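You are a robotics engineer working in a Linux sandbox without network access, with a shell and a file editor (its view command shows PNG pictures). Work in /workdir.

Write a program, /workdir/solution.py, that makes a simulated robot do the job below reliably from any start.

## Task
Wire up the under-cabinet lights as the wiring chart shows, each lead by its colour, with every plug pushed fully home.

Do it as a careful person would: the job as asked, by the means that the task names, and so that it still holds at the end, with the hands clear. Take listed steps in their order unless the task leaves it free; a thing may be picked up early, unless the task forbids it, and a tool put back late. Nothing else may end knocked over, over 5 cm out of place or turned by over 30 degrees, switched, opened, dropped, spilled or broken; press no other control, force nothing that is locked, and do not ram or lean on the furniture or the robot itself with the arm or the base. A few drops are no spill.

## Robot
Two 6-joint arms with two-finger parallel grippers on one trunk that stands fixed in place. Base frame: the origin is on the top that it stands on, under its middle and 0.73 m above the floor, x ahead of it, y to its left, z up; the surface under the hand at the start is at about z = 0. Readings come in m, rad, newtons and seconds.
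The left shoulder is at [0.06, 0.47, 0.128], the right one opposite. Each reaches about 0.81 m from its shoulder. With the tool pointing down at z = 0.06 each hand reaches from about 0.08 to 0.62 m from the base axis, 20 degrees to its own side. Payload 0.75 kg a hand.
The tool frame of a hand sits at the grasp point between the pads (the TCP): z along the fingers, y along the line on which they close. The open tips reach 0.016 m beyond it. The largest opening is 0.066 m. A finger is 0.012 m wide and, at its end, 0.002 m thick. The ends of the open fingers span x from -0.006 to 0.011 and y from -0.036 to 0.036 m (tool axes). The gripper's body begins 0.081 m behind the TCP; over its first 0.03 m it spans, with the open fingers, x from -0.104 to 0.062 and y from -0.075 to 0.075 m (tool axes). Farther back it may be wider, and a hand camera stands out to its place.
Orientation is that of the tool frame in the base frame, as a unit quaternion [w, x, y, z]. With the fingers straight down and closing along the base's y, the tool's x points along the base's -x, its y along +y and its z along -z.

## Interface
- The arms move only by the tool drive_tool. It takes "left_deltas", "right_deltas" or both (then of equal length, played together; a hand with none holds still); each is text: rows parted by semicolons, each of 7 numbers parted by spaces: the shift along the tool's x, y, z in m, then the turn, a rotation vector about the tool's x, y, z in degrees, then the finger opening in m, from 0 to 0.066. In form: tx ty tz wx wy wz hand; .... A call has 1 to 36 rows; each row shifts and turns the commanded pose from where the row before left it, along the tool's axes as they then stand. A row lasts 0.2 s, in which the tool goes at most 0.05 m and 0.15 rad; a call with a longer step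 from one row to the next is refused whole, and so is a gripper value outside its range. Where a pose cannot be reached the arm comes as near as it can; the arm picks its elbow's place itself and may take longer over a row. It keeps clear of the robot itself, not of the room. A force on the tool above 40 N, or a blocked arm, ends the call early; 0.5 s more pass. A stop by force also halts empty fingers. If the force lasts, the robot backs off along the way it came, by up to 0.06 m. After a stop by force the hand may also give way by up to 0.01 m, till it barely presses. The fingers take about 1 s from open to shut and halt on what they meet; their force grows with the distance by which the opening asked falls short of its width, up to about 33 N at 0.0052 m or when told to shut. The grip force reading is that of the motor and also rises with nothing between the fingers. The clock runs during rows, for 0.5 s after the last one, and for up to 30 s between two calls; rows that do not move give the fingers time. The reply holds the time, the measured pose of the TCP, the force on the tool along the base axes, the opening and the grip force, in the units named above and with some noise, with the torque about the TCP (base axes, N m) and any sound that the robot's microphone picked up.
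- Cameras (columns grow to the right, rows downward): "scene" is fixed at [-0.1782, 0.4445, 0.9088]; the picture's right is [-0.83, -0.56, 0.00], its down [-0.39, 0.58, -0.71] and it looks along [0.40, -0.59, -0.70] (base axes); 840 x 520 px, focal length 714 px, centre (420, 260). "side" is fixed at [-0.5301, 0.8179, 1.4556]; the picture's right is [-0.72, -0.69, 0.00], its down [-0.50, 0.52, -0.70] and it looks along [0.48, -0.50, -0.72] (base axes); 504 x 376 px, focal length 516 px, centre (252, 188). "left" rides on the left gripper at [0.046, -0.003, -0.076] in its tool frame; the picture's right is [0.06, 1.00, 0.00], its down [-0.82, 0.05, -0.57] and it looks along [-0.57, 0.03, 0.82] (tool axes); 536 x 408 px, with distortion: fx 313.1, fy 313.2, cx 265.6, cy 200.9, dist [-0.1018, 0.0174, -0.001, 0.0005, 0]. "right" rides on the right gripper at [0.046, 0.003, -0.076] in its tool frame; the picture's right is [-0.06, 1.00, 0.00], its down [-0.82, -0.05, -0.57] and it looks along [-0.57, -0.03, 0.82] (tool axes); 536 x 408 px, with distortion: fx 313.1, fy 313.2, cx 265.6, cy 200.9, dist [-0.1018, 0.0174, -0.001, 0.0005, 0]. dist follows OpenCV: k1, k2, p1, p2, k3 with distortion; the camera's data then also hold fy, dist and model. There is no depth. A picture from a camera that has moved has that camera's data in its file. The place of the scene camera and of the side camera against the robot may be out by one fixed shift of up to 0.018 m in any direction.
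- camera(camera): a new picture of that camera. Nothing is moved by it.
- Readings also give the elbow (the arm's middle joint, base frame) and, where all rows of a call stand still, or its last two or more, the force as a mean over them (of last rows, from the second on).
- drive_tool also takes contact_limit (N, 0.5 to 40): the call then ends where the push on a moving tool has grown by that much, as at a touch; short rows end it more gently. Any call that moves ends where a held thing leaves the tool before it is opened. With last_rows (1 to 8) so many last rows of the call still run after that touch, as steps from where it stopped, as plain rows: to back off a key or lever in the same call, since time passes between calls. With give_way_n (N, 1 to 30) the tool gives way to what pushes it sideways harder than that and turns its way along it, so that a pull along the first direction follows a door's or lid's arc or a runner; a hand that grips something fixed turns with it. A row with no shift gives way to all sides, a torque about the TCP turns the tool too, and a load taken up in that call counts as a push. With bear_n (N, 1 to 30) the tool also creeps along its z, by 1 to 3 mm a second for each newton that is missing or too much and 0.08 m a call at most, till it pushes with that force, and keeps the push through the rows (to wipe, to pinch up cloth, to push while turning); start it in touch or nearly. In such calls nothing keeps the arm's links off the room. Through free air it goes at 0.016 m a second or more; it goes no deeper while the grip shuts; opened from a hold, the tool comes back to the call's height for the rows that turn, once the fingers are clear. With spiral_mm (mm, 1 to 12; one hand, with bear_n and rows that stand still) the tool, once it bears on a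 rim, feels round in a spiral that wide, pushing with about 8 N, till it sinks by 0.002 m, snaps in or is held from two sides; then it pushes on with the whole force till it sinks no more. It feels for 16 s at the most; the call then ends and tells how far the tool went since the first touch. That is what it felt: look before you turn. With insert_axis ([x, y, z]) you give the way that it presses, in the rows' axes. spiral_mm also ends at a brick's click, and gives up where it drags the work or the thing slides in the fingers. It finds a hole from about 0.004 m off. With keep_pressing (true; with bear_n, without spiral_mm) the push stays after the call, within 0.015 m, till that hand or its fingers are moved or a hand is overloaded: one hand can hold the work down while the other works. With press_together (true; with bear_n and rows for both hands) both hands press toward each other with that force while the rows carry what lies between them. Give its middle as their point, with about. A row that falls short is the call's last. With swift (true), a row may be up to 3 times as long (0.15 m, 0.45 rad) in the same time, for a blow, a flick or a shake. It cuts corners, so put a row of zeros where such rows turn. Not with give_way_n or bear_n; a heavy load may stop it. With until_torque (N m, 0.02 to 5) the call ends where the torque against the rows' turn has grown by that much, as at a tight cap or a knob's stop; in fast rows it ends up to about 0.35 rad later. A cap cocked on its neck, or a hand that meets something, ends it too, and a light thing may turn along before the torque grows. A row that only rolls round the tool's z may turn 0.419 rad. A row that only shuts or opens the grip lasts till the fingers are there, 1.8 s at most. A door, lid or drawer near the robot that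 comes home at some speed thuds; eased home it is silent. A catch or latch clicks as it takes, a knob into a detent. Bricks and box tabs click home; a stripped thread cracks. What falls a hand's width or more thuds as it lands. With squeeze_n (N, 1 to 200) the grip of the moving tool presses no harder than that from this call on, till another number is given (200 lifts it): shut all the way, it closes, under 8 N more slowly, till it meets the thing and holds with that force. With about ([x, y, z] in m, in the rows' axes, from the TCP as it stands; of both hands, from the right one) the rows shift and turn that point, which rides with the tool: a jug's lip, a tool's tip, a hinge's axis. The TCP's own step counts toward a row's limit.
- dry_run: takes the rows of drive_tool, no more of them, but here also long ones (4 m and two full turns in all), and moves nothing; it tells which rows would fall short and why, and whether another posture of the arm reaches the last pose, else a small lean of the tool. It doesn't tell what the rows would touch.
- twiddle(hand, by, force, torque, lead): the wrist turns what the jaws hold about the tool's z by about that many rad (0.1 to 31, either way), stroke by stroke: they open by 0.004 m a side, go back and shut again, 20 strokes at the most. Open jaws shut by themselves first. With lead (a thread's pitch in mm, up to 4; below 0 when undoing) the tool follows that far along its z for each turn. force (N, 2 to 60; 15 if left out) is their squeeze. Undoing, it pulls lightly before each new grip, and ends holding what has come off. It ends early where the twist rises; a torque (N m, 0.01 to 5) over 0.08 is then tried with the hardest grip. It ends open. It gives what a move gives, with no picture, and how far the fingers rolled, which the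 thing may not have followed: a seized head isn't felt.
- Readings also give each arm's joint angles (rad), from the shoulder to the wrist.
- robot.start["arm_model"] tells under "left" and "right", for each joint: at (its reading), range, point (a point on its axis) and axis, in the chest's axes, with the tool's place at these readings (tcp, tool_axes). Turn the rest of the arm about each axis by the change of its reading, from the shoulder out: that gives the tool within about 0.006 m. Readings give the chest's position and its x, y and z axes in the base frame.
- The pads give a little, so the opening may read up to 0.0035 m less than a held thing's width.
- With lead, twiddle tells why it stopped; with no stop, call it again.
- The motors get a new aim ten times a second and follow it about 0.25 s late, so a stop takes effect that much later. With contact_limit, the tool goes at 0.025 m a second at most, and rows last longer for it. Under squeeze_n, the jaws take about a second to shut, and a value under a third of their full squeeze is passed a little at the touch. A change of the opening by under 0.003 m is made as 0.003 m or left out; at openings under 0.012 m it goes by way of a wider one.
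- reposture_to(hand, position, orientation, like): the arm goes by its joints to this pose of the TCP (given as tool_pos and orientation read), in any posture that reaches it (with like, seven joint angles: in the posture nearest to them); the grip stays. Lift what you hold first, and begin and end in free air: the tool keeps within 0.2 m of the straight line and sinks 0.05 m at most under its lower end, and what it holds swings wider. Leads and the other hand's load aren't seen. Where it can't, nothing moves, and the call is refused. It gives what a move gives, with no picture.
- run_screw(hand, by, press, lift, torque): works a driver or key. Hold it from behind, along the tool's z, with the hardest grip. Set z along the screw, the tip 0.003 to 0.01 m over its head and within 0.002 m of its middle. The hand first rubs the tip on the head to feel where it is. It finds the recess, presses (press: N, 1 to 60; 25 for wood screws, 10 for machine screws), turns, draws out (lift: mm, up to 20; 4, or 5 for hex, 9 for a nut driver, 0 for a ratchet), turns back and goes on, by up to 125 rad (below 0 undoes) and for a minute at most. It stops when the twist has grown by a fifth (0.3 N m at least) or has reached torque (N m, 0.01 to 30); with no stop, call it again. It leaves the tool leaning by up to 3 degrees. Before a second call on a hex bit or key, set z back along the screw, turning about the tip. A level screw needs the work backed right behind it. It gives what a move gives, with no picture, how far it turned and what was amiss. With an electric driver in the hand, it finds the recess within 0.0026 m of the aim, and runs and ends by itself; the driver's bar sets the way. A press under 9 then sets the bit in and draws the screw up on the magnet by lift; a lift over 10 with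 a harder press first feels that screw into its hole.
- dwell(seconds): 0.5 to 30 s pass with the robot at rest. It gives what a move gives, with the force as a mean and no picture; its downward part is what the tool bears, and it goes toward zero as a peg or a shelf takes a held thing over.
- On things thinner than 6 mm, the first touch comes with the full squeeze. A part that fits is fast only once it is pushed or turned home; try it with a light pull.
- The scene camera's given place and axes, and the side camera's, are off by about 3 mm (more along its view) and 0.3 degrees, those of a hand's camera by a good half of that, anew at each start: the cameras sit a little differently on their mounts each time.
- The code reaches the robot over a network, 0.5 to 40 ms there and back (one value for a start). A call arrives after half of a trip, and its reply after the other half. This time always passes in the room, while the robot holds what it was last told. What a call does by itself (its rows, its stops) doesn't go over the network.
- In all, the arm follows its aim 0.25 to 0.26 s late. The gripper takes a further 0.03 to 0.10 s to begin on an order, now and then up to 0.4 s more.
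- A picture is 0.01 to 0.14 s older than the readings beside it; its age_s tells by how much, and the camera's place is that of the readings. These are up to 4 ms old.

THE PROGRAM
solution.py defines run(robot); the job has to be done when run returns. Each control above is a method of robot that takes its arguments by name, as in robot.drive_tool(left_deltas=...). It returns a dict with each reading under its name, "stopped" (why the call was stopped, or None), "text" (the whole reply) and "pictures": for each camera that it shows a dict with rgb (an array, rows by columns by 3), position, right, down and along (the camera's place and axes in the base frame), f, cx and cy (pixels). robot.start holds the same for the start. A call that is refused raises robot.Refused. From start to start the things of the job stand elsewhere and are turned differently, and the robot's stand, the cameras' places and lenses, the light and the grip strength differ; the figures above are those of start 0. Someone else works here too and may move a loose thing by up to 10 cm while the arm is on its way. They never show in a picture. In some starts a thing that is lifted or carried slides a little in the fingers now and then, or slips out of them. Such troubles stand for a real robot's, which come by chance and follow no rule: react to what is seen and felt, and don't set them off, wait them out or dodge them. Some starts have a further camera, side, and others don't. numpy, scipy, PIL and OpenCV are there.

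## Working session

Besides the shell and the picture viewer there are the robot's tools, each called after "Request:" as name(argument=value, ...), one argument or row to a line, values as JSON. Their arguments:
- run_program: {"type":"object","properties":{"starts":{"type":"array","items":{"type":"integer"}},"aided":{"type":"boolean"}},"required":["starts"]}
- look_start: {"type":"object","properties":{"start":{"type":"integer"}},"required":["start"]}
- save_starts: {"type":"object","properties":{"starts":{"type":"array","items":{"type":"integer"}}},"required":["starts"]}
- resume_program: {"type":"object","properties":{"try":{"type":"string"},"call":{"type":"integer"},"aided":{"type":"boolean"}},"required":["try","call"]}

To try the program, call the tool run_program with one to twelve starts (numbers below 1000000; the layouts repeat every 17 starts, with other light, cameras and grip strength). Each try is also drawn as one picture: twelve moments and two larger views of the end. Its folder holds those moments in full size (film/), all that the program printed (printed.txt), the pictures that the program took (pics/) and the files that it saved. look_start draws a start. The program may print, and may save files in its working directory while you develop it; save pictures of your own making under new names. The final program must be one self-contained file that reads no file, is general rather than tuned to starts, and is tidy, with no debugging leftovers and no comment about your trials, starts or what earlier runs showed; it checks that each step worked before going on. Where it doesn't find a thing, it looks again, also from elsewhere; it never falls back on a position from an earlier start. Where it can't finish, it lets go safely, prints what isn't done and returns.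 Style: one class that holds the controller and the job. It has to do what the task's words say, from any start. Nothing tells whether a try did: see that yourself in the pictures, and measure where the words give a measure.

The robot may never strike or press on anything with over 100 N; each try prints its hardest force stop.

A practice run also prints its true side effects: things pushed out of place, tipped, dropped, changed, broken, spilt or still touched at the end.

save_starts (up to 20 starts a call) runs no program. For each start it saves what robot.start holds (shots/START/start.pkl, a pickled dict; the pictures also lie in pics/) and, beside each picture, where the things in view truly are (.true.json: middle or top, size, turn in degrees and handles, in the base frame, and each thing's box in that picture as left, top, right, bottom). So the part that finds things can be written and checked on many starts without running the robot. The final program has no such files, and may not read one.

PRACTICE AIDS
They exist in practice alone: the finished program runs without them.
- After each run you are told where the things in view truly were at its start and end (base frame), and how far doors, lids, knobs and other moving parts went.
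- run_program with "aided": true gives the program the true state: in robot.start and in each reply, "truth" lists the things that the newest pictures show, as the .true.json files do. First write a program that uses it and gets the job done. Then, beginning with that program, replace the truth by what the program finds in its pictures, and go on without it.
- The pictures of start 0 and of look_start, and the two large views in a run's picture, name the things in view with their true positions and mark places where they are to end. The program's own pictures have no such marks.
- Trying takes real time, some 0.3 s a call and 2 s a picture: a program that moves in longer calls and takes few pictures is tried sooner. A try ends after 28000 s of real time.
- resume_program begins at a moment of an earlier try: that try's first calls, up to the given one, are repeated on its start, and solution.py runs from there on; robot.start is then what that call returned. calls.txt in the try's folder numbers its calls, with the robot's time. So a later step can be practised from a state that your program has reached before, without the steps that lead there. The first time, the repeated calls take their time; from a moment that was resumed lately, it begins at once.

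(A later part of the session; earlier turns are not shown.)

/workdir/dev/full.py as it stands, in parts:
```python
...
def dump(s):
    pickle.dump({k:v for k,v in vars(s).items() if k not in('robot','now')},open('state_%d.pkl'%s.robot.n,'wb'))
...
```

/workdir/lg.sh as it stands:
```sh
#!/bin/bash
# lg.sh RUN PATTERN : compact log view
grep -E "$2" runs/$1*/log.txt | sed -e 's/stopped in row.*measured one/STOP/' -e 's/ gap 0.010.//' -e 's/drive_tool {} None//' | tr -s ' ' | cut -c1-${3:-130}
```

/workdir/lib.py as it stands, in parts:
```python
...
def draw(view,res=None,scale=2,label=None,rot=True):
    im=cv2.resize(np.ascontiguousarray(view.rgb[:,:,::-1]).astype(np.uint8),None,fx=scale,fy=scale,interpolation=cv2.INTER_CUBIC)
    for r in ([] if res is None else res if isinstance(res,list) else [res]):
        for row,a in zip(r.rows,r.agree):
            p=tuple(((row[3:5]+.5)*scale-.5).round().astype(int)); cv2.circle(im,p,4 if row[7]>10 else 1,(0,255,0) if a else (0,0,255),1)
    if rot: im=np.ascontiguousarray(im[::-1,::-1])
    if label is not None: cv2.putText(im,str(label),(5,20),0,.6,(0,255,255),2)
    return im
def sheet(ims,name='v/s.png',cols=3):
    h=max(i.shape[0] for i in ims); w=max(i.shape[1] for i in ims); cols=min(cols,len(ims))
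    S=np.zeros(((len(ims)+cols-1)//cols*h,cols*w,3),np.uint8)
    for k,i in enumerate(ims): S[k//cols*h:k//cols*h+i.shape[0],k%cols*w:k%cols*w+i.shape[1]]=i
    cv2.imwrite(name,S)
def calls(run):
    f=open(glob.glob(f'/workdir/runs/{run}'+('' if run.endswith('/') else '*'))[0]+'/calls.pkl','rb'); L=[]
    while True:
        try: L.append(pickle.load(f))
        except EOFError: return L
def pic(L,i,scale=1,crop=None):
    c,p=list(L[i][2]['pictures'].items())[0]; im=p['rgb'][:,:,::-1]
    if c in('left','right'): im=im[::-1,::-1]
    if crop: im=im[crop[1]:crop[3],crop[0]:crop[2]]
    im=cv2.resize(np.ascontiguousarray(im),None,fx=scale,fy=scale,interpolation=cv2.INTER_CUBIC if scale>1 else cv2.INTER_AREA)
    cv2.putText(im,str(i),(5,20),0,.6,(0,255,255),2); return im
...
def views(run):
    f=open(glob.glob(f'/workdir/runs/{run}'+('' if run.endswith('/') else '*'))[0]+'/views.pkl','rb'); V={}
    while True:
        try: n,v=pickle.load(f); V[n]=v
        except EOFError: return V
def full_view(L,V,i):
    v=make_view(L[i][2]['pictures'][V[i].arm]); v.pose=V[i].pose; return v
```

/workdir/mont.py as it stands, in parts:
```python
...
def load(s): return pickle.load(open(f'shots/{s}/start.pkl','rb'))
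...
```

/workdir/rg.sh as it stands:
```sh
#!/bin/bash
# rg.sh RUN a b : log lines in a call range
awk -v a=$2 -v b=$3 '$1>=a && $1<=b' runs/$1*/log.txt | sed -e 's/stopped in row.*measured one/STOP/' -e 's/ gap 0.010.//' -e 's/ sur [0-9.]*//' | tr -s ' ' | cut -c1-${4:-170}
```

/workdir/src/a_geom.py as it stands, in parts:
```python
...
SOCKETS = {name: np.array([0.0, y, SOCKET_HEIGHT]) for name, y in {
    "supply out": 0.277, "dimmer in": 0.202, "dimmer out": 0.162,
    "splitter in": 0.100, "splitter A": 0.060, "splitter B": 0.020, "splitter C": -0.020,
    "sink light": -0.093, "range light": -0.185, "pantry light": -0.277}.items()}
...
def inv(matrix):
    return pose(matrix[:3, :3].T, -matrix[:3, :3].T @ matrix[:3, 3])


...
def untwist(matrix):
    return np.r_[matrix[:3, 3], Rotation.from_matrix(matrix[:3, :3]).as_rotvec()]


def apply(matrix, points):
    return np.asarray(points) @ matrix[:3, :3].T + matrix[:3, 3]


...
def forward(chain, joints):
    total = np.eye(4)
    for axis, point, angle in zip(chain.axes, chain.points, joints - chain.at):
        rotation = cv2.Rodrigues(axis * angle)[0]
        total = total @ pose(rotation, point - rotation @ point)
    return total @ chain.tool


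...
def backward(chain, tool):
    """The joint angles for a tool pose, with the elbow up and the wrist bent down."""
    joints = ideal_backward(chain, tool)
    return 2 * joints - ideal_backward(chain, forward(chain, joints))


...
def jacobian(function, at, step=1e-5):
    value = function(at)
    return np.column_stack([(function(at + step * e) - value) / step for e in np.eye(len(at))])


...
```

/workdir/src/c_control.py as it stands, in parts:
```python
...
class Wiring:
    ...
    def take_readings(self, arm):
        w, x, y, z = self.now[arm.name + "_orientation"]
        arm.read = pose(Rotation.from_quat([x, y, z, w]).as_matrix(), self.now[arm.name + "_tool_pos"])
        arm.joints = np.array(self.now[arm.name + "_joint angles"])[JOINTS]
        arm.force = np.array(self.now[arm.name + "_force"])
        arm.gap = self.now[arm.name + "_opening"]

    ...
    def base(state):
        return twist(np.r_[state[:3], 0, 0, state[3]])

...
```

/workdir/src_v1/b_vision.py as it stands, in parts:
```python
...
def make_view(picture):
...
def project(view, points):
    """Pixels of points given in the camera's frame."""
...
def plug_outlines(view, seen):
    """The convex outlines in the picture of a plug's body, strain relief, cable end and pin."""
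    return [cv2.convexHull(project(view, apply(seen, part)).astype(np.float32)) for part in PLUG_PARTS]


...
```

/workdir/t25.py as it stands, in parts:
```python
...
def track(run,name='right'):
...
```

View /workdir/v/s.png

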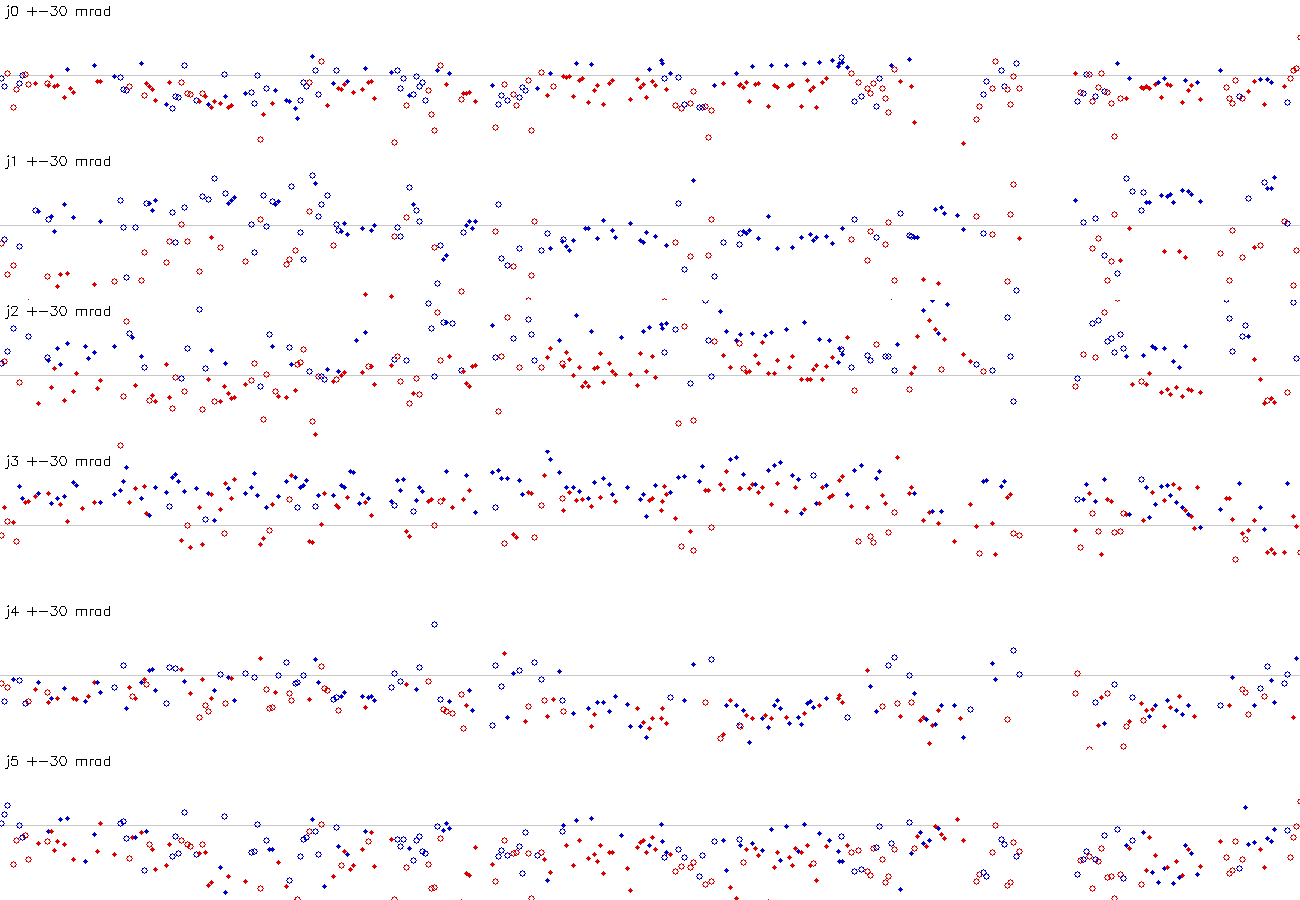

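```bash
cd /workdir && cat > t26.py <<'E'
from lib import *
L=calls(sys.argv[1]); w=Wiring(Record(start=L[0][2])); arm=w.arms['right']; A=[];B=[];C=[];D=[]
for i in range(1,len(L)-1):
    if L[i][0]=='drive_tool' and L[i+1][0]=='camera' and L[i+1][1]['camera']=='right':
        w.now=L[i][2]; w.take_readings(arm); cam=make_view(L[i+1][2]['pictures']['right']).given@inv(arm.mount)
        A.append(untwist(inv(cam)@arm.read)); B.append(arm.joints-backward(arm.chain,cam)); C.append(backward(arm.chain,arm.read)-backward(arm.chain,cam)); D.append(arm.joints-backward(arm.chain,arm.read))
f=lambda X:(np.median(X,0)*1e3,1.48*np.median(np.abs(X-np.median(X,0)),0)*1e3)
for n,X in (('read-cam',A),('joints-cam',B),('back(read)-cam',C),('joints-back(read)',D)): print(n,*f(np.array(X)))
print(L[2][2].keys(), {k:v for k,v in L[2][2]['pictures']['right'].items() if k!='rgb'})
print([L[0][2][k] for k in('right_tool_pos','right_orientation','left_tool_pos','left_orientation')])
E
python3 t26.py 008_start1
```

```text
read-cam [ 0.2134 -0.115  -0.1524  0.0587  0.0776 -0.2837] [0.1454 0.1624 0.1492 0.9255 0.844  0.88  ]
joints-cam [ 0.1829 -0.7595  0.7683  0.0072  0.182   0.0286] [0.7598 0.7876 1.1972 0.7311 0.923  1.0284]
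back(read)-cam [ 0.2487 -0.6689  0.66   -0.0358  0.2207  0.0569] [0.5522 0.7966 1.357  1.1069 1.4523 1.4607]
joints-back(read) [-0.0381 -0.0054 -0.0318  0.0667  0.0545 -0.0082] [0.7868 0.9028 1.1886 1.2294 1.407  1.4478]
dict_keys(['stopped', 'text', 'taken', 'truth', 'pictures']) {'position': array([ 0.3101, -0.3383,  0.2748]), 'right': array([0.0364, 0.9991, 0.0181]), 'down': array([ 0.578 , -0.0358,  0.8152]), 'along': array([ 0.8153, -0.0193, -0.5789]), 'f': 313.1, 'cx': 265.6, 'cy': 200.9, 'fy': 313.2, 'dist': array([-0.1018,  0.0174, -0.001 ,  0.0005,  0.    ]), 'model': 'radial', 'age_s': 0.09}
[[0.4029, -0.4276, 0.2553], [-0.007, 0.003, 1.0, -0.002], [0.3967, 0.4696, 0.2501], [-0.006, 0.003, 1.0, 0.0]]
```

```bash
cd /workdir && cat > t27.py <<'E'
from t25 import *
import scipy.optimize as so
def dataset(run):
    L=calls(run); V=views(run); T=track(run); base=V[max(V)].base; w=Wiring(Record(start=L[0][2])); arm=w.arms['right']; out=[]; q0=T[0]['q']-T[0]['dq']
    for t in T:
        i=t['i']; w.now=L[i][2]; w.take_readings(arm); q=(t['q']+2*arm.joints)/3
        qc=q
        if i+1<len(L) and L[i+1][0]=='camera' and L[i+1][1]['camera']=='right': qc=backward(arm.chain,make_view(L[i+1][2]['pictures']['right']).given@inv(arm.mount))
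        p=(base@t['T'])[:3,3]; free=not t['bad'] and p[2]>.027 and not(p[0]>-.029 and p[2]<.052) and np.abs(t['C'][-1]-t['C'][0]).max()>1e-5
        P=forward(arm.chain,q); J=jacobian(lambda a:forward(arm.chain,a)[:3,3],q)
        out.append(Record(i=i,q=q,qc=qc,c=t['c'],dq=q-q0,last=t['C'][-2]-t['C'][-3] if len(t['C'])>2 else 0*q,free=free,J=J,p=p,cam=qc is not q)); q0=q
    return out
if __name__=='__main__':
    D={r:dataset(r) for r in sys.argv[1:]}; pickle.dump(D,open('lag.pkl','wb'))
E
python3 t27.py 007 008_start1 008_start3 008_start5 && python3 - <<'E'
from lib import *
D=pickle.load(open('lag.pkl','rb'))
for r,T in D.items():
    # half widths and smooth centre by regression
    T=[t for t in T if t.free]; out=[]
    for j in range(6):
        S=[t for t in T if abs(t.dq[j])>.003 and t.last[j]*t.dq[j]>0 and np.abs(t.last).max()<.04]
        A=np.array([np.r_[np.sign(t.dq[j]),1,t.q,t.q[:3]**2,t.q[1]*t.q[2]] for t in S]); y=np.array([t.c[j]-t.qc[j] for t in S])
        c=np.linalg.lstsq(A,y,rcond=None)[0]; out.append('%.1f/%.1f'%(c[0]*1e3,np.std(y-A@c)*1e3))
    print(r,len(T),'half/resid',out)
T=[t for t in D['008_start1'] if 370<=t.i<=400]
f=lambda v:' '.join('%5.1f'%x for x in np.clip(v*1e3,-99,99))
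for t in T: print(t.i,int(t.free),f(t.dq),'|',f(t.c-t.qc))
E
```

```text
007 239 half/resid ['3.4/4.0', '12.8/3.5', '7.9/5.4', '2.2/5.2', '3.8/4.5', '3.4/5.6']
008_start1 303 half/resid ['2.8/7.9', '13.7/4.8', '6.7/4.7', '2.7/5.6', '3.1/4.3', '1.7/6.0']
008_start3 150 half/resid ['2.2/11.8', '13.2/2.2', '5.9/4.1', '1.2/5.7', '3.1/4.1', '1.4/5.8']
008_start5 94 half/resid ['4.6/2.3', '12.5/1.9', '6.0/2.6', '1.9/2.8', '3.6/2.0', '3.5/4.1']
370 1 -29.0  63.2  -3.3 -12.8 -70.6  24.9 |   0.2  -5.9   4.2   3.9 -15.5   3.0
372 1 -12.0  18.1 -32.1  18.4   1.0 -24.3 |  -0.9  -8.8   8.5  16.2 -16.5 -10.8
374 0 -12.4  10.0 -12.7  -7.9  -6.2  -5.1 |   0.3 -10.6   7.4  11.1 -10.0  -2.0
376 0  -7.2  10.5 -24.0  10.0  17.8  -6.5 |  -8.6  -6.1  -0.4  15.9 -14.6 -17.0
378 1  22.6 -15.4  40.9  -4.8  -0.2  29.5 |   5.2 -39.3  25.5   8.7 -25.1   2.2
380 1  -4.9  -4.9  -2.3   5.6 -10.1 -12.7 |  -2.3 -26.6   3.8  13.6 -11.8  -6.9
382 0 -10.5  -0.0 -10.2  -3.7  -1.8  -4.0 |  -0.5  -2.1  -2.1   8.3 -11.5  -6.5
384 0  -0.1   8.2  -8.9  -1.4  -0.3  -0.7 |   3.8  -2.1  -1.8   5.6 -10.8   0.9
386 0  -3.7  15.9 -24.9   9.2  11.0 -21.2 | -10.7  -1.4  -5.2  11.5 -12.5 -14.3
388 1  23.0 -23.2  54.6 -16.4  -3.3  40.6 |   4.5 -35.7  17.8   6.4 -20.1   2.9
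390 1  -5.6  -1.0 -23.0   9.6  -5.3 -16.7 |  -6.9 -26.1   1.6  19.1 -14.6 -13.3
392 0 -15.1  11.9  -9.2   4.0   6.2  -8.8 |  -4.1  -6.5   6.2  13.4 -13.4 -12.3
394 0   0.1   0.4  -3.0  -8.3  -4.6  -9.5 |   4.9 -28.1   8.0  11.0 -12.5  -7.7
396 0  -7.2   6.6 -17.4  13.6  10.0  -8.8 | -11.8   1.6  -2.5  18.3 -11.7 -19.2
398 1  35.2 -18.9  56.3 -36.5 -18.9  70.3 |   4.3 -35.7  20.4   5.1 -17.7  -1.1
400 1 -14.2  -2.0 -10.7   9.0   5.8 -19.8 |  -2.6 -32.4   5.1  15.8 -13.2  -9.5
```

```bash
cd /workdir && cat > t28.py <<'E'
from lib import *
D=pickle.load(open('lag.pkl','rb'))
H0=np.array([3.5,13,6.5,3.5,3.5,3.5])*1e-3
def old():
    lag=np.zeros((2,6))
    def step(t):
        pred=np.where(t.dq>0,lag[1],lag[0]); l=np.clip(t.c-t.q,-.04,.04)
        for j in range(6):
            if abs(t.dq[j])>.0015: lag[int(t.dq[j]>0),j]=l[j]
            lag[:,j]=min(lag[0,j],l[j]),max(lag[1,j],l[j])
        return pred
    return step
def kf(qn,r,rf,hs=.3):
    x=np.stack([np.zeros(6),H0],1); P=np.array([np.diag([.01**2,(hs*h)**2]) for h in H0])
    def step(t):
        d=np.sign(t.dq); pred=x[:,0]+d*x[:,1]; l=t.c-t.q; far=np.linalg.norm(t.dq[:3])
        for j in range(6):
            P[j]+=np.diag([(qn*far)**2+.0007**2,.0001**2]); h=np.array([1,d[j]])
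            if abs(t.dq[j])<.002:
                h[1]=np.sign(l[j]-x[j,0])
                if abs(l[j]-x[j,0])<x[j,1]: continue
            R=r**2+(rf*np.abs(t.last).max())**2; e=l[j]-h@x[j]; S=h@P[j]@h+R; K=P[j]@h/S
            x[j]+=K*np.clip(e,-.015,.015); P[j]-=np.outer(K,K)*S
        return pred
    return step
def simple(g,gf):
    c=np.zeros(6)
    def step(t):
        d=np.sign(t.dq); pred=c+d*H0; l=t.c-t.q
        e=np.where(np.abs(t.dq)>.002,l-pred,l-np.clip(l,c-H0,c+H0))
        c[:]+=(g if np.abs(t.last).max()<.04 else gf)*np.clip(e,-.015,.015)
        return pred
    return step
def ev(name,make):
    E=[]
    for r,T in D.items():
        s=make()
        for t in T:
            if not t.free: continue
            p=s(t)
            if t.p[2]<.06 and t.cam:
                e=np.where(np.abs(t.dq)>.002,p-(t.c-t.qc),0); E.append(np.r_[t.J@e,np.linalg.norm(t.dq[:3])])
    E=np.array(E); n=np.linalg.norm(E[:,1:3],axis=1)*1e3; sm=E[:,3]<.08
    print(name,'small',sm.sum(),np.percentile(n[sm],[50,90]).round(1),'large',np.percentile(n[~sm],[50,90]).round(1))
ev('old',old)
for qn in(.01,.03):
  for rf in(0,.05): ev(('kf',qn,rf),lambda:kf(qn,.002,rf))
for g,gf in((.4,.2),(.6,.3),(.6,.6),(.8,.5),(1,1)): ev(('simple',g,gf),lambda:simple(g,gf))
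E
python3 t28.py
```

```text
old small 188 [1.7 5.9] large [2.7 9.6]
('kf', 0.01, 0) small 188 [1.5 6.2] large [3.5 7.9]
('kf', 0.01, 0.05) small 188 [1.5 5.1] large [2.6 7.4]
('kf', 0.03, 0) small 188 [1.4 6. ] large [3.8 8.7]
('kf', 0.03, 0.05) small 188 [1.5 5.4] large [3.2 8. ]
('simple', 0.4, 0.2) small 188 [1.6 5.3] large [2.4 6.8]
('simple', 0.6, 0.3) small 188 [1.6 5.1] large [2.7 7.1]
('simple', 0.6, 0.6) small 188 [1.5 5.2] large [3.1 7.5]
('simple', 0.8, 0.5) small 188 [1.6 5.1] large [3.1 7.8]
('simple', 1, 1) small 188 [1.7 5.9] large [3.9 8.7]
```

```bash
cd /workdir && cat >> t28.py <<'E'
f=lambda v:' '.join('%5.1f'%x for x in np.clip(v*1e3,-99,999))
n=0
for r,T in D.items():
    s=simple(.5,.25)
    for t in T:
        if not t.free: continue
        p=s(t); e=np.where(np.abs(t.dq)>.002,p-(t.c-t.qc),0)
        if t.p[2]<.06 and t.cam and np.linalg.norm((t.J@e)[1:])>.0055 and n<30: n+=1; print(r[-1],t.i,f(t.p),'|dq',f(t.dq[:3]),'|last',f(t.last[:3]),'|e',f(e))
E
python3 t28.py | tail -30
```

```text
('simple', 0.4, 0.2) small 188 [1.6 5.3] large [2.4 6.8]
('simple', 0.6, 0.3) small 188 [1.6 5.1] large [2.7 7.1]
('simple', 0.6, 0.6) small 188 [1.5 5.2] large [3.1 7.5]
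('simple', 0.8, 0.5) small 188 [1.6 5.1] large [3.1 7.8]
('simple', 1, 1) small 188 [1.7 5.9] large [3.9 8.7]
7 176 -99.0 250.8  53.1 |dq 255.0 -34.5 292.3 |last -25.7  19.0  78.6 |e   6.2 -17.9  -3.4  -5.7   4.7  -1.4
7 236 -99.0 221.6  59.4 |dq -12.6 -99.0 999.0 |last   0.2  82.6 -22.7 |e  -1.9 -21.9  13.5   2.8   5.1 -11.4
7 450 -99.0 -99.0  58.9 |dq 325.4  -7.2 230.6 |last -32.8  79.4  33.8 |e   3.6 -21.4  -5.8   8.7   3.8  -9.8
7 456 -99.0 -99.0  51.7 |dq  27.8 -78.9 -54.5 |last  11.4 -17.6 -14.6 |e -19.4  -1.2  -6.7 -15.4  -2.6   8.1
7 476 -51.1 -99.0  59.5 |dq 238.1 -60.3 300.7 |last -30.8  75.4  24.6 |e  12.4 -15.8  -3.2  -1.6   2.9  11.4
7 574 -30.6 282.6  36.8 |dq  -4.2  -1.6   5.1 |last  -9.0  12.8 -38.5 |e  26.3   0.0  15.1   8.2 -18.3  -5.1
1 23 -42.7 155.2  34.9 |dq -28.4  73.6   3.7 |last  -7.0  20.1  -5.1 |e  -2.6  -0.4  25.6  -8.6  -7.5  10.4
1 222 -36.1  63.5  37.6 |dq -23.7  73.1   0.8 |last -10.0  24.4   0.4 |e  -4.6  15.1   0.0  -0.4   3.2  -2.3
1 295 -99.0 252.3  36.0 |dq  16.0   2.3  -7.3 |last  10.2  -2.1 -11.2 |e  -0.3   9.2   0.3   3.0   3.7  -2.9
1 357 -99.0 210.2  57.6 |dq 132.7 -99.0 979.5 |last -11.7  89.1 -18.9 |e  -3.8 -20.9   8.7  -8.6   0.1  -7.4
1 475 -86.5 174.8  36.9 |dq -15.4  69.5 -13.7 |last  -4.4  24.6 -11.1 |e  -9.8  15.4  -2.8  -0.5  11.0 -10.1
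1 600 -35.3 215.1  46.1 |dq  -5.5  13.7 -41.1 |last -10.4   6.5 -19.0 |e  15.5   5.6  -5.9   9.1   3.9  -8.1
1 606 -33.8 220.9  48.3 |dq   3.1  -4.3  14.6 |last  -5.1  -0.1   3.3 |e  35.0  -7.6  -3.6   3.6  -2.4   3.4
1 610 -28.5 220.7  53.2 |dq  -3.2   1.9 -23.1 |last  -0.0   1.1  -7.3 |e   8.0   0.0 -13.3  -2.7   5.3   2.1
1 616 -38.2 212.8  41.5 |dq  13.7 -34.1 104.3 |last   6.9 -12.2  20.0 |e  -9.4   2.4   9.3  -0.9  -7.8  -2.0
1 622 -32.7 221.3  48.3 |dq   5.1   0.5  11.4 |last   0.2   0.3   7.9 |e  13.9   0.0  -5.9   0.0  -7.4  -4.6
3 38 -32.6 203.7  36.1 |dq  -3.3  -5.7  11.5 |last  -9.3  11.2 -33.8 |e  27.0 -24.2  15.5   0.0 -15.6 -11.5
3 40 -31.8 203.9  36.2 |dq  -2.0   4.5  -9.9 |last  -9.3  11.8 -34.8 |e   0.0   6.6   4.8  10.7  -6.3  -7.5
3 42 -30.9 204.2  36.3 |dq  -3.7   9.3 -19.8 |last  -9.4  12.1 -35.1 |e  58.9   9.8  -9.7  18.9   9.8 -11.3
3 44 -30.7 204.6  35.5 |dq   7.1   1.7   6.6 |last  -7.0  11.9 -34.8 |e  70.0   0.0   9.9  -9.2  -1.5  26.8
3 46 -29.9 204.2  36.0 |dq  -5.3  -3.8   0.8 |last  -9.4  12.1 -35.1 |e  50.8 -21.1   0.0  17.3   0.0  -1.6
3 48 -29.7 204.2  35.8 |dq   2.2   2.8  -2.8 |last  -9.4  12.3 -35.4 |e  51.0  14.9  -1.9  -1.3   6.9   0.0
3 278 -86.4 241.7  36.2 |dq  31.3  65.0 -33.1 |last   7.9  16.4  -7.6 |e   2.1  17.7 -18.4 -12.6  15.0   4.4
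3 316 -61.7 -99.0  58.4 |dq  36.7 -99.0 425.9 |last  -1.8 100.4  26.2 |e   5.6 -32.0   5.4   6.8  -5.5   1.9
3 349 -78.5 -99.0  57.0 |dq 276.3 -20.4 281.4 |last -35.4  47.6  68.8 |e   8.3 -32.4   7.7   1.1  -2.1   4.6
```

```bash
cd /workdir && ./rg.sh 008_start1 851 856 | cut -c1-120; ./rg.sh 008_start1 183 189;  ./rg.sh 008_start1 1201 1213 | grep -v move; python3 - <<'E'
from lib import *
L=calls('008_start1'); sheet([pic(L,i,.8) for i in (189,1111,1183,1207,1209,1213)],'v/s.png')
E
```

```text
851 move r to [-190.0 -120.0 180.0] err [-3.9 -1.3 -1.8] F [6.4 4.1 0.5] gap 0.0660
852 look r 1 sh 0.78 sup 102 so 0
853 move r to [-190.0 -270.0 180.0] err [-1.9 -0.1 -1.0] F [ 2.1 0. -1.5] gap 0.0660
854 look r 1 sh 0.75 sup 73 so 0
855 TROUBLE in move out of reach
856 move r to [-200.1 300.4 177.3] err [-12.5 5.8 4.7] F [ 5. 12.3 3.7] gap 0.0660
183 move r to [-56.7 -166.6 34.1] err [-2.6 0.4 -0.8] F [-4.8 -1.5 -0.1] gap 0.0240
184 look r 0 sh 0.80 sup 5 so 0
184 lying (-44,-168,-12) [0.5 1.0 -0.1] [-0.9 2.1 0.1] sh 1.00 sup 134
185 move r to [-51.9 -166.6 18.7] err [0.4 -0.1 0.4] F [-6.9 -1.1 3.6] gap 0.0240
187 move r to [-74.1 -167.4 22.5] err [-1.0 0.3 -3.6] F [ 8.2 1.8 -2.6]
188 move r to [-85.0 -164.9 57.7] err [-0.4 0.9 -4.5] F [ 0.5 -0.3 -6.5]
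189 look r 0 sh 0.50 sup 1 so 0 held [4.2 -0.0 -1.0] [-0.2 0.7 0.5] sh 0.92 sup 115
189 TROUBLE in pick the plug does not sit well in the fingers
1201 look l 1 sh 0.70 sup 66 so 0
1201 SURVEY whi(-85,262,21)0.71
1201 CHOOSE white (-85,262,21) dimmer out
1201 PLAN white (-85,262,21) right direct tilt 25 [0.3 0.0 16.6] cost 2.6 53/0 53/0 50/0 48/0 42/0 13/0 0/0 2/0 33/25
1205 look r 1 sh 0.93 sup 71 so 0
1205 PLAN white (-87,266,18) right direct tilt 25 [-5.7 0.0 16.6] cost 1.2 19/0 16/0 24/0 12/0 27/0 0/0 0/0 19/0 19/41
1207 look r 1 sh 0.74 sup 42 so 0
1207 lying False [1.7 -0.6 4.2] [-10.0 -6.9 -8.6] sh 0.25 sup 34
1207 TROUBLE in pick the white plug is not under the hand
1209 look r 1 sh 0.75 sup 103 so 1
1209 SURVEY whi(-83,264,18)0.76
1209 CHOOSE white (-83,264,18) dimmer out
1209 PLAN white (-83,264,18) right direct tilt 25 [0.3 0.0 16.6] cost 1.6 41/0 44/0 34/0 43/0 25/0 20/1 0/0 18/0 21/26
1211 look r 1 sh 0.93 sup 61 so 0
1211 PLAN white (-87,267,15) right direct tilt 25 [-5.7 0.0 16.6] cost 1.1 16/0 13/0 17/0 10/0 15/0 0/0 0/0 21/0 3/40
1213 look r 1 sh 0.78 sup 43 so 0
1213 lying False [4.7 -2.7 1.8] [-8.3 -3.0 -3.9] sh 0.30 sup 40
1213 TROUBLE in pick the white plug is not under the hand
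```

View /workdir/v/s.png

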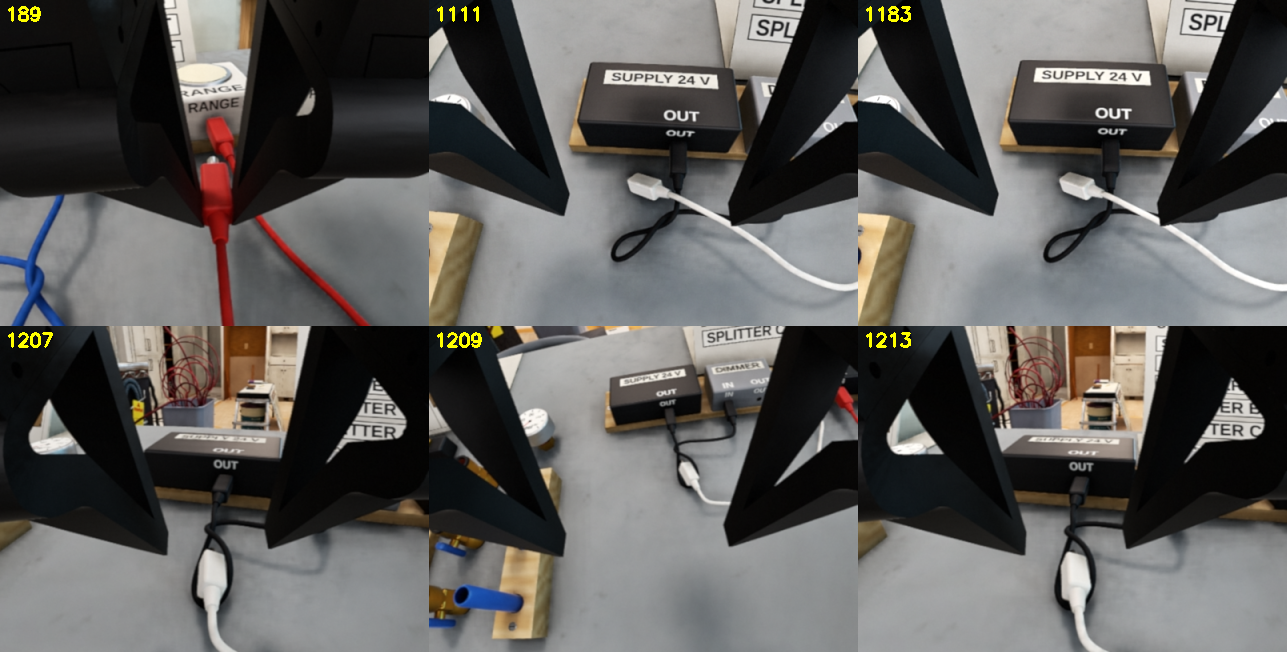

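```bash
cd /workdir && ./lg.sh 008_start5 "PUSHED|TROUBLE|PRESS|call .* (stop|\[')|PLAN" 140 | grep -v snap | awk '{k=$2$3; if($2=="PLAN"){p=$0; next} if(p){print p; p=""} print}' | grep -v " call" | sed 's/stopped in row.*the force on the tool/F/' | head -60
```

```text
18 PLAN blue (-75,45,-27) right direct tilt 25 [-4.0 0.0 13.1] cost 0.0 0/0 0/0 0/0 0/0 0/0 0/0 0/0 0/0 1/9
45 PUSHED splitter B True
60 PLAN blue (-71,-29,-18) right direct tilt 25 [-4.0 0.0 13.1] cost 0.0 0/0 0/0 4/0 0/0 12/0 0/0 0/0 1/0 88/27
81 PUSHED sink light True
94 PLAN yellow (-49,-47,9) right direct tilt 20 [-2.8 0.0 12.9] cost 0.2 0/0 0/0 0/0 1/0 0/0 6/0 4/0 0/0 0/9
119 PUSHED splitter C True
132 PLAN red (-65,-240,3) right direct tilt 15 [-1.6 0.0 12.7] cost 0.4 0/0 0/0 0/0 0/0 0/0 0/0 0/0 0/0 0/12
155 PUSHED range light True
166 PLAN black (-138,103,-39) right direct tilt 25 [-4.0 0.0 13.1] cost 0.0 0/0 0/0 0/0 0/0 0/0 0/0 0/0 0/0 0/9
203 PUSHED dimmer in True
222 PLAN black (-85,150,-105) left direct tilt 25 [-4.0 0.0 13.1] cost 0.1 0/0 0/0 0/0 1/0 0/0 1/0 0/0 2/0 0/6
241 TROUBLE in enter the plug does not sit well in the fingers
257 PLAN black (-84,277,9) left direct tilt 25 [-4.0 0.0 13.1] cost 0.0 0/0 0/0 0/0 1/0 0/0 26/0 14/0 26/0 0/1
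307 PUSHED supply out False
344 PLAN yellow (-43,-99,6) right direct tilt 20 [-1.0 0.0 16.4] cost 1.2 13/0 19/0 7/0 28/0 2/0 47/0 44/0 24/0 3/12
356 TROUBLE in move F changed by as much as was asked; the commanded pose now lies on the
375 PLAN black (-30,265,-45) left direct tilt 25 [-7.0 0.0 13.1] cost 0.2 2/0 0/0 5/0 0/0 7/0 22/0 22/0 7/1 9/0
390 TROUBLE in enter the plug does not sit well in the fingers
406 PLAN black (-80,274,6) left direct tilt 25 [-4.0 0.0 13.1] cost 0.0 0/0 0/0 0/0 3/0 0/0 24/0 8/0 29/0 0/1
425 TROUBLE in enter the plug does not sit well in the fingers
439 PLAN yellow (-94,-192,-51) right direct tilt 20 [2.0 0.0 16.4] cost 1.8 33/0 33/0 32/0 29/0 25/0 7/0 38/2 44/12 2/15
445 TROUBLE in pick the yellow plug is not under the hand
451 PLAN white (-74,309,21) right direct tilt 25 [-4.0 0.0 13.1] cost 0.1 0/0 0/0 0/0 0/0 0/0 1/0 0/0 0/0 0/0
476 PUSHED splitter in True
487 PLAN white (-116,263,69) right direct tilt 25 [2.0 0.0 13.1] cost 0.3 7/0 13/0 3/0 24/2 1/0 72/13 100/26 100/26 0/0
508 PUSHED dimmer out True
517 PLAN black (-120,231,54) right direct tilt 30 [-2.3 0.0 13.1] cost 1.1 6/0 16/0 1/0 23/0 1/0 22/0 7/0 41/0 0/0
569 PUSHED supply out False
582 PLAN red (-44,-177,-18) right direct tilt 25 [0.3 0.0 16.6] cost 1.4 30/0 40/0 21/0 46/1 15/0 25/4 1/5 0/2 10/0
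594 TROUBLE in move F changed by as much as was asked; the commanded pose now lies on the
605 PLAN yellow (-137,-117,-60) right direct tilt 20 [2.0 0.0 16.4] cost 1.6 38/20 49/23 28/10 62/24 17/1 43/21 25/36 7/33 0/11
611 TROUBLE in pick the yellow plug is not under the hand
619 PLAN black (-47,263,-33) left direct tilt 25 [-4.0 0.0 13.1] cost 0.0 0/0 0/0 0/0 0/0 0/0 20/0 20/0 24/0 0/1
631 TROUBLE in pick the plug does not sit well in the fingers
646 PLAN black (-68,269,-27) left direct tilt 25 [2.0 0.0 13.1] cost 0.3 11/0 18/0 2/0 22/0 0/0 16/0 2/0 37/0 0/0
661 TROUBLE in enter the plug does not sit well in the fingers
675 PLAN yellow (-133,-115,-60) right direct tilt 20 [2.0 0.0 16.4] cost 3.2 47/21 53/22 35/21 54/27 24/12 29/33 0/38 1/42 0/11
686 TROUBLE in move F changed by as much as was asked; the commanded pose now lies on the
717 PLAN yellow (-86,-171,-21) right direct tilt 20 [-2.8 0.0 12.9] cost 0.2 0/0 0/0 0/0 0/0 0/0 0/0 15/0 46/16 0/3
764 PUSHED pantry light True
803 PLAN black (-117,308,36) left direct tilt 25 [-5.7 0.0 16.6] cost 2.8 74/0 71/0 76/0 68/0 76/0 57/0 19/0 2/0 40/0
805 TROUBLE in pick the black plug is not under the hand
821 PLAN black (-121,305,39) left direct tilt 25 [-5.7 0.0 16.6] cost 2.5 63/0 61/0 69/0 64/0 73/0 36/0 4/0 0/0 61/0
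825 TROUBLE in pick the black plug is not under the hand
867 PLAN black (-155,268,45) left direct tilt 25 [-5.7 0.0 16.6] cost 2.5 64/0 66/0 64/0 63/0 66/0 42/0 11/0 0/0 54/0
871 TROUBLE in pick the black plug is not under the hand
893 PLAN black (-139,271,45) left direct tilt 25 [0.3 0.0 16.6] cost 1.1 30/0 43/0 19/0 58/0 8/0 62/0 37/0 20/0 0/0
897 TROUBLE in pick the black plug is not under the hand
997 PLAN black (-103,281,0) left direct tilt 25 [2.0 0.0 13.1] cost 0.2 17/0 25/0 5/0 34/0 0/0 59/0 44/0 12/0 0/1
1001 TROUBLE in pick the black plug is not under the hand
1035 PLAN red (-25,-106,-48) right rough (-90,-160,0) tilt 10 [-28.2 0.0 11.2] cost 3.5 6/0 1/0 16/0 8/3 27/0 31/3 3/0 4/0 84/18
1052 TROUBLE in move STOP
1084 PLAN red (-88,-159,0) right direct tilt 15 [-1.6 0.0 12.7] cost 0.4 0/0 0/0 0/0 0/2 0/0 0/4 28/7 61/17 23/10
1095 TROUBLE in move F changed by as much as was asked; the commanded pose now lies on th
```

```bash
cd /workdir && ./rg.sh 008_start5 226 241;  ./rg.sh 008_start5 270 311 | grep -v " move"| tail -22; python3 - <<'E'
from lib import *
L=calls('008_start5'); sheet([pic(L,i,.6) for i in (241,310,344,355,445,593,611,805,897,1001,1035,1094)],'v/s.png',4)
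E
```

```text
226 look l 0 sh 0.70 sup 2 so 0
226 lying (-85,149,-101) [-0.5 0.3 -0.2] [0.8 -0.2 0.2] sh 0.95 sup 113
227 move l to [-82.8 160.1 33.6] err [0.1 -5.4 1.2] F [ 7. -10.6 -2.5] gap 0.0239
228 look l 0 sh 0.41 sup 7 so 0
228 lying (-85,148,-101) [1.0 0.4 -0.1] [0.8 -0.2 -0.1] sh 0.91 sup 103
229 move l to [-82.6 159.0 33.6] err [3.8 -1.0 1.6] F [ 4. -6.9 -1.4] gap 0.0239
230 look l 0 sh 0.53 sup 10 so 0
230 lying (-84,148,-101) [0.3 0.3 -1.0] [0.7 1.3 0.4] sh 0.94 sup 80
231 move l to [-83.7 152.1 19.1] err [3.4 4.8 0.0] F [-5.7 11.6 13.1] gap 0.0231
233 move l to [-74.3 173.1 55.3] err [-3.5 4.7 -8.8] F [ 10.5 -15.4 -2.6]
234 look l 1 sh 0.61 sup 38 so 1 held [0.6 0.2 0.8] [0.0 -0.3 0.1] sh 0.52 sup 62
235 move l to [-65.1 276.9 68.1] err [-5.0 3.7 -5.1] F [ 0.3 1.1 -4.4]
236 move l to [-53.1 276.9 39.1] err [2.0 3.2 -11.0] F [-5.4 9.2 1. ]
237 look l 1 sh 0.46 sup 33 so 1 held [0.7 0.0 0.7] [0.1 -0.3 -0.4] sh 0.35 sup 24 tip [-15.8 4.1 -11.3] ang [0.8 0.4 -0.3]
238 move l to [-42.2 276.9 39.3] err [-3.0 3.6 -2.2] F [-4.8 8.6 -1.1]
239 look l 1 sh 0.55 sup 33 so 1 held [0.6 0.1 0.7] [0.1 -0.3 -0.2] sh 0.43 sup 38 tip [-11.9 4.1 -2.6] ang [0.7 1.0 0.6]
240 move l to [-36.1 276.9 39.2] err [-1.9 -0.4 1.1] F [-5.6 8.6 1.5]
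241 look l 1 sh 0.63 sup 40 so 1 held [1.0 0.4 0.5] [-0.2 -0.6 0.6] sh 0.14 sup 15 tip [-4.5 0.3 0.6] ang [0.1 0.1 0.2]
241 TROUBLE in enter the plug does not sit well in the fingers
289 push tip [3.7 -3.4 -4.5] ang [0.3 -0.1 -0.2] cmd [25.4 15.8 12.0] F [-11.9 5.7 -1.6]
290 look l 0 sh 0.46 sup 10 so 0 held [1.7 0.2 3.2] [0.1 -0.1 0.3] sh 0.30 sup 30 tip [4.0 -3.4 -4.1] ang [0.2 -0.1 -0.2]
291 push tip [3.7 -2.8 -5.4] ang [0.4 0.0 -0.5] cmd [35.1 22.9 14.5] F [-10.3 0.3 -2.7]
292 look l 0 sh 0.46 sup 10 so 0 held [2.7 0.2 3.8] [-0.0 0.1 0.2] sh 0.22 sup 21 tip [4.6 -2.8 -5.2] ang [0.2 0.3 -0.5]
293 push tip [4.8 -2.5 -4.9] ang [0.0 0.1 -0.0] cmd [44.0 30.4 15.4] F [-17.5 4.6 -3.9]
294 look l 0 sh 0.48 sup 9 so 0 held [2.0 0.2 3.9] [0.0 -0.0 0.3] sh 0.27 sup 27 tip [4.3 -2.2 -5.0] ang [0.0 -0.0 0.0]
295 push tip [4.8 -3.3 -3.3] ang [0.3 -0.9 -0.0] cmd [45.2 31.2 15.9] F [-15.4 1.6 -0.4]
296 look l 1 sh 0.54 sup 12 so 0 held [1.4 0.3 2.4] [-0.0 -0.1 0.1] sh 0.31 sup 29 tip [4.9 -3.3 -5.8] ang [0.1 -0.9 -0.2]
297 push tip [6.2 -4.1 -0.9] ang [0.2 -0.4 -0.4] cmd [42.5 28.5 15.2] F [-16.3 3.6 -5.3]
298 look l 1 sh 0.59 sup 20 so 0 held [0.6 0.2 3.2] [0.0 -0.2 -0.0] sh 0.25 sup 22 tip [5.8 -5.5 -0.3] ang [0.0 -0.6 -0.7]
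299 push tip [16.4 -1.1 7.4] ang [-0.2 -1.5 0.1] cmd [35.0 25.5 8.9] F [-13.6 2.7 -0.5]
300 look l 1 sh 0.57 sup 25 so 0 held [3.1 0.9 1.5] [-0.2 -0.1 0.5] sh 0.09 sup 7 tip [16.7 -1.2 7.0] ang [-0.3 -1.5 -0.1]
301 push tip [16.3 -1.4 6.9] ang [0.6 -0.5 0.0] cmd [45.1 32.0 10.9] F [-23. 12.5 -0.5]
302 look l 1 sh 0.51 sup 24 so 0 held [4.0 0.8 1.0] [-0.1 -0.0 0.6] sh 0.06 sup 2 tip [16.7 -1.4 6.7] ang [0.4 -0.5 0.1]
303 push tip [16.2 -1.9 6.8] ang [0.5 -0.3 -0.1] cmd [45.2 31.0 12.7] F [-24.1 11.5 0.5]
304 look l 1 sh 0.55 sup 25 so 0 held [3.7 0.2 1.3] [-0.0 -0.0 -0.1] sh 0.09 sup 6 tip [16.7 -1.8 6.7] ang [0.4 -0.2 -0.1]
305 push tip [16.2 -2.2 7.0] ang [0.4 -0.9 -0.2] cmd [46.4 30.8 14.5] F [-19.1 4.3 3.7]
306 look l 1 sh 0.53 sup 25 so 0 held [3.2 0.5 1.7] [-0.0 -0.1 -0.1] sh 0.08 sup 4 tip [16.6 -2.3 6.8] ang [0.4 -0.8 -0.2]
307 push tip [13.6 -6.0 5.4] ang [0.0 -0.8 -0.4] cmd [-3.0 -5.8 4.0] F [ 2.3 -3.8 2. ]
307 PUSHED supply out False
310 look l 1 sh 0.76 sup 80 so 1
310 DEPTH supply out 7.0 sh 0.05 sup 6 EMPTY
```

View /workdir/v/s.png

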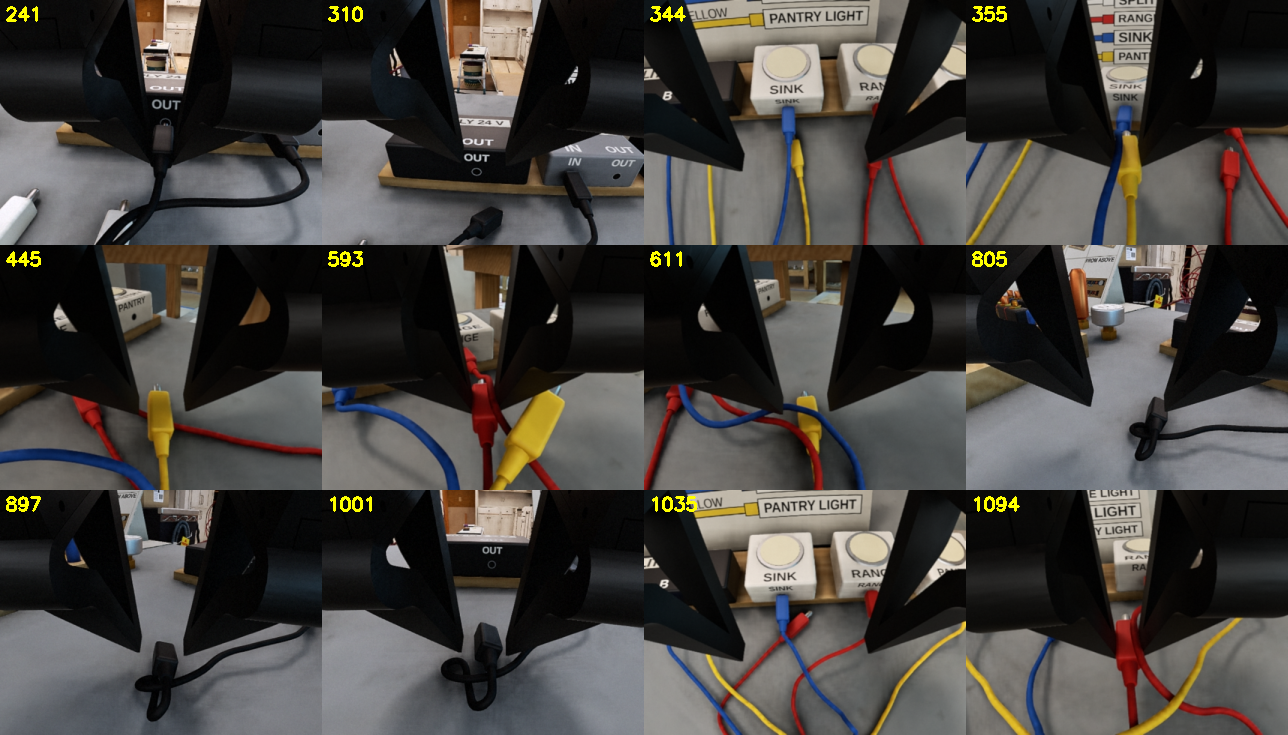

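```bash
cd /workdir && cat > t29.py <<'E'
from lib import *
# t29 RUN "[idx]" : held plug views, gamma-boosted, with the model outline
L=calls(sys.argv[1]); V=views(sys.argv[1]); ims=[]
for i in eval(sys.argv[2]):
    v=full_view(L,V,i); h=V[i].held; seen=inv(V[i].mount)@h.pose
    c=project(v,seen[:3,3]); im=draw(v,None,3,rot=False); im=(255*(im/255.)**.5).astype(np.uint8)
    if len(sys.argv)>3:
        for o in plug_outlines(v,seen): 
            for p in o[:,0]: cv2.circle(im,tuple(((p+.5)*3).astype(int)),1,(255,0,255),-1)
        if V[i].sock: cv2.circle(im,tuple(((project(v,apply(inv(v.pose),SOCKETS[V[i].sock]))+.5)*3).astype(int)),3,(0,255,0),1)
    x,y=np.clip((c*3).astype(int)-[160,200],0,[536*3-320,408*3-520]); im=np.ascontiguousarray(im[y:y+520,x:x+320][::-1,::-1])
    cv2.putText(im,str(i),(5,20),0,.6,(0,255,255),2); ims.append(im)
sheet(ims,cols=4)
E
./rg.sh 008_start5 262 288 | grep look | cut -c1-150; python3 t29.py 008_start5 "[234,237,239,241,270,276,280,288]" 1
```

```text
263 look l 1 sh 0.40 sup 41 so 1
265 look l 1 sh 0.40 sup 40 so 1
269 look l 1 sh 0.95 sup 42 so 1 held [-0.7 0.4 0.3] [-0.1 0.9 0.9] sh 0.35 sup 42
272 look l 1 sh 0.72 sup 44 so 1 held [0.7 0.4 1.6] [-0.1 0.2 0.5] sh 0.29 sup 33 tip [-19.2 -2.4 3.5] ang [-0.3 -0.8 -0.7]
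274 look l 1 sh 0.71 sup 43 so 1 held [1.2 0.2 4.5] [0.1 -0.2 0.2] sh 0.28 sup 32 tip [-8.7 -1.4 2.2] ang [0.1 -0.3 -0.6]
276 look l 1 sh 0.72 sup 45 so 1 held [1.3 0.3 3.1] [-0.0 -0.2 0.2] sh 0.33 sup 38 tip [-2.4 1.7 -1.5] ang [-0.1 0.2 -0.1]
278 look l 1 sh 0.59 sup 45 so 1 held [0.8 0.2 1.9] [-0.2 0.0 0.1] sh 0.34 sup 36 tip [-1.6 -0.4 -1.8] ang [-0.6 0.3 -0.1]
280 look l 1 sh 0.56 sup 46 so 1 held [0.7 0.3 1.2] [-0.1 0.2 0.1] sh 0.35 sup 38 tip [-3.1 1.2 -0.7] ang [0.2 0.4 0.4]
282 look l 1 sh 0.60 sup 42 so 1 held [1.3 0.3 3.2] [-0.0 -0.1 0.3] sh 0.34 sup 38 tip [-3.3 1.7 -1.0] ang [0.6 -0.2 0.1]
284 look l 1 sh 0.63 sup 44 so 1 held [1.3 0.3 3.7] [0.0 -0.2 0.3] sh 0.33 sup 36 tip [-3.8 0.6 -0.7] ang [0.2 0.0 0.2]
286 look l 1 sh 0.64 sup 21 so 0 held [1.0 0.2 2.3] [-0.0 0.0 0.0] sh 0.31 sup 32 tip [3.4 -1.3 1.5] ang [-0.5 0.3 -0.1]
288 look l 0 sh 0.45 sup 11 so 0 held [1.5 0.3 2.5] [-0.0 -0.1 0.2] sh 0.34 sup 34 tip [4.0 -2.1 -3.8] ang [-0.2 0.1 -0.6]Traceback (most recent call last):
  File "/workdir/t29.py", line 5, in <module>
    v=full_view(L,V,i); h=V[i].held; seen=inv(V[i].mount)@h.pose
  File "/workdir/lib.py", line 45, in full_view
    v=make_view(L[i][2]['pictures'][V[i].arm]); v.pose=V[i].pose; return v
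                                    ~^^^
KeyError: 270
```

```bash
cd /workdir && python3 t29.py 008_start5 "[234,237,239,241,269,276,284,288]" 1
```

```text
(no output)
```

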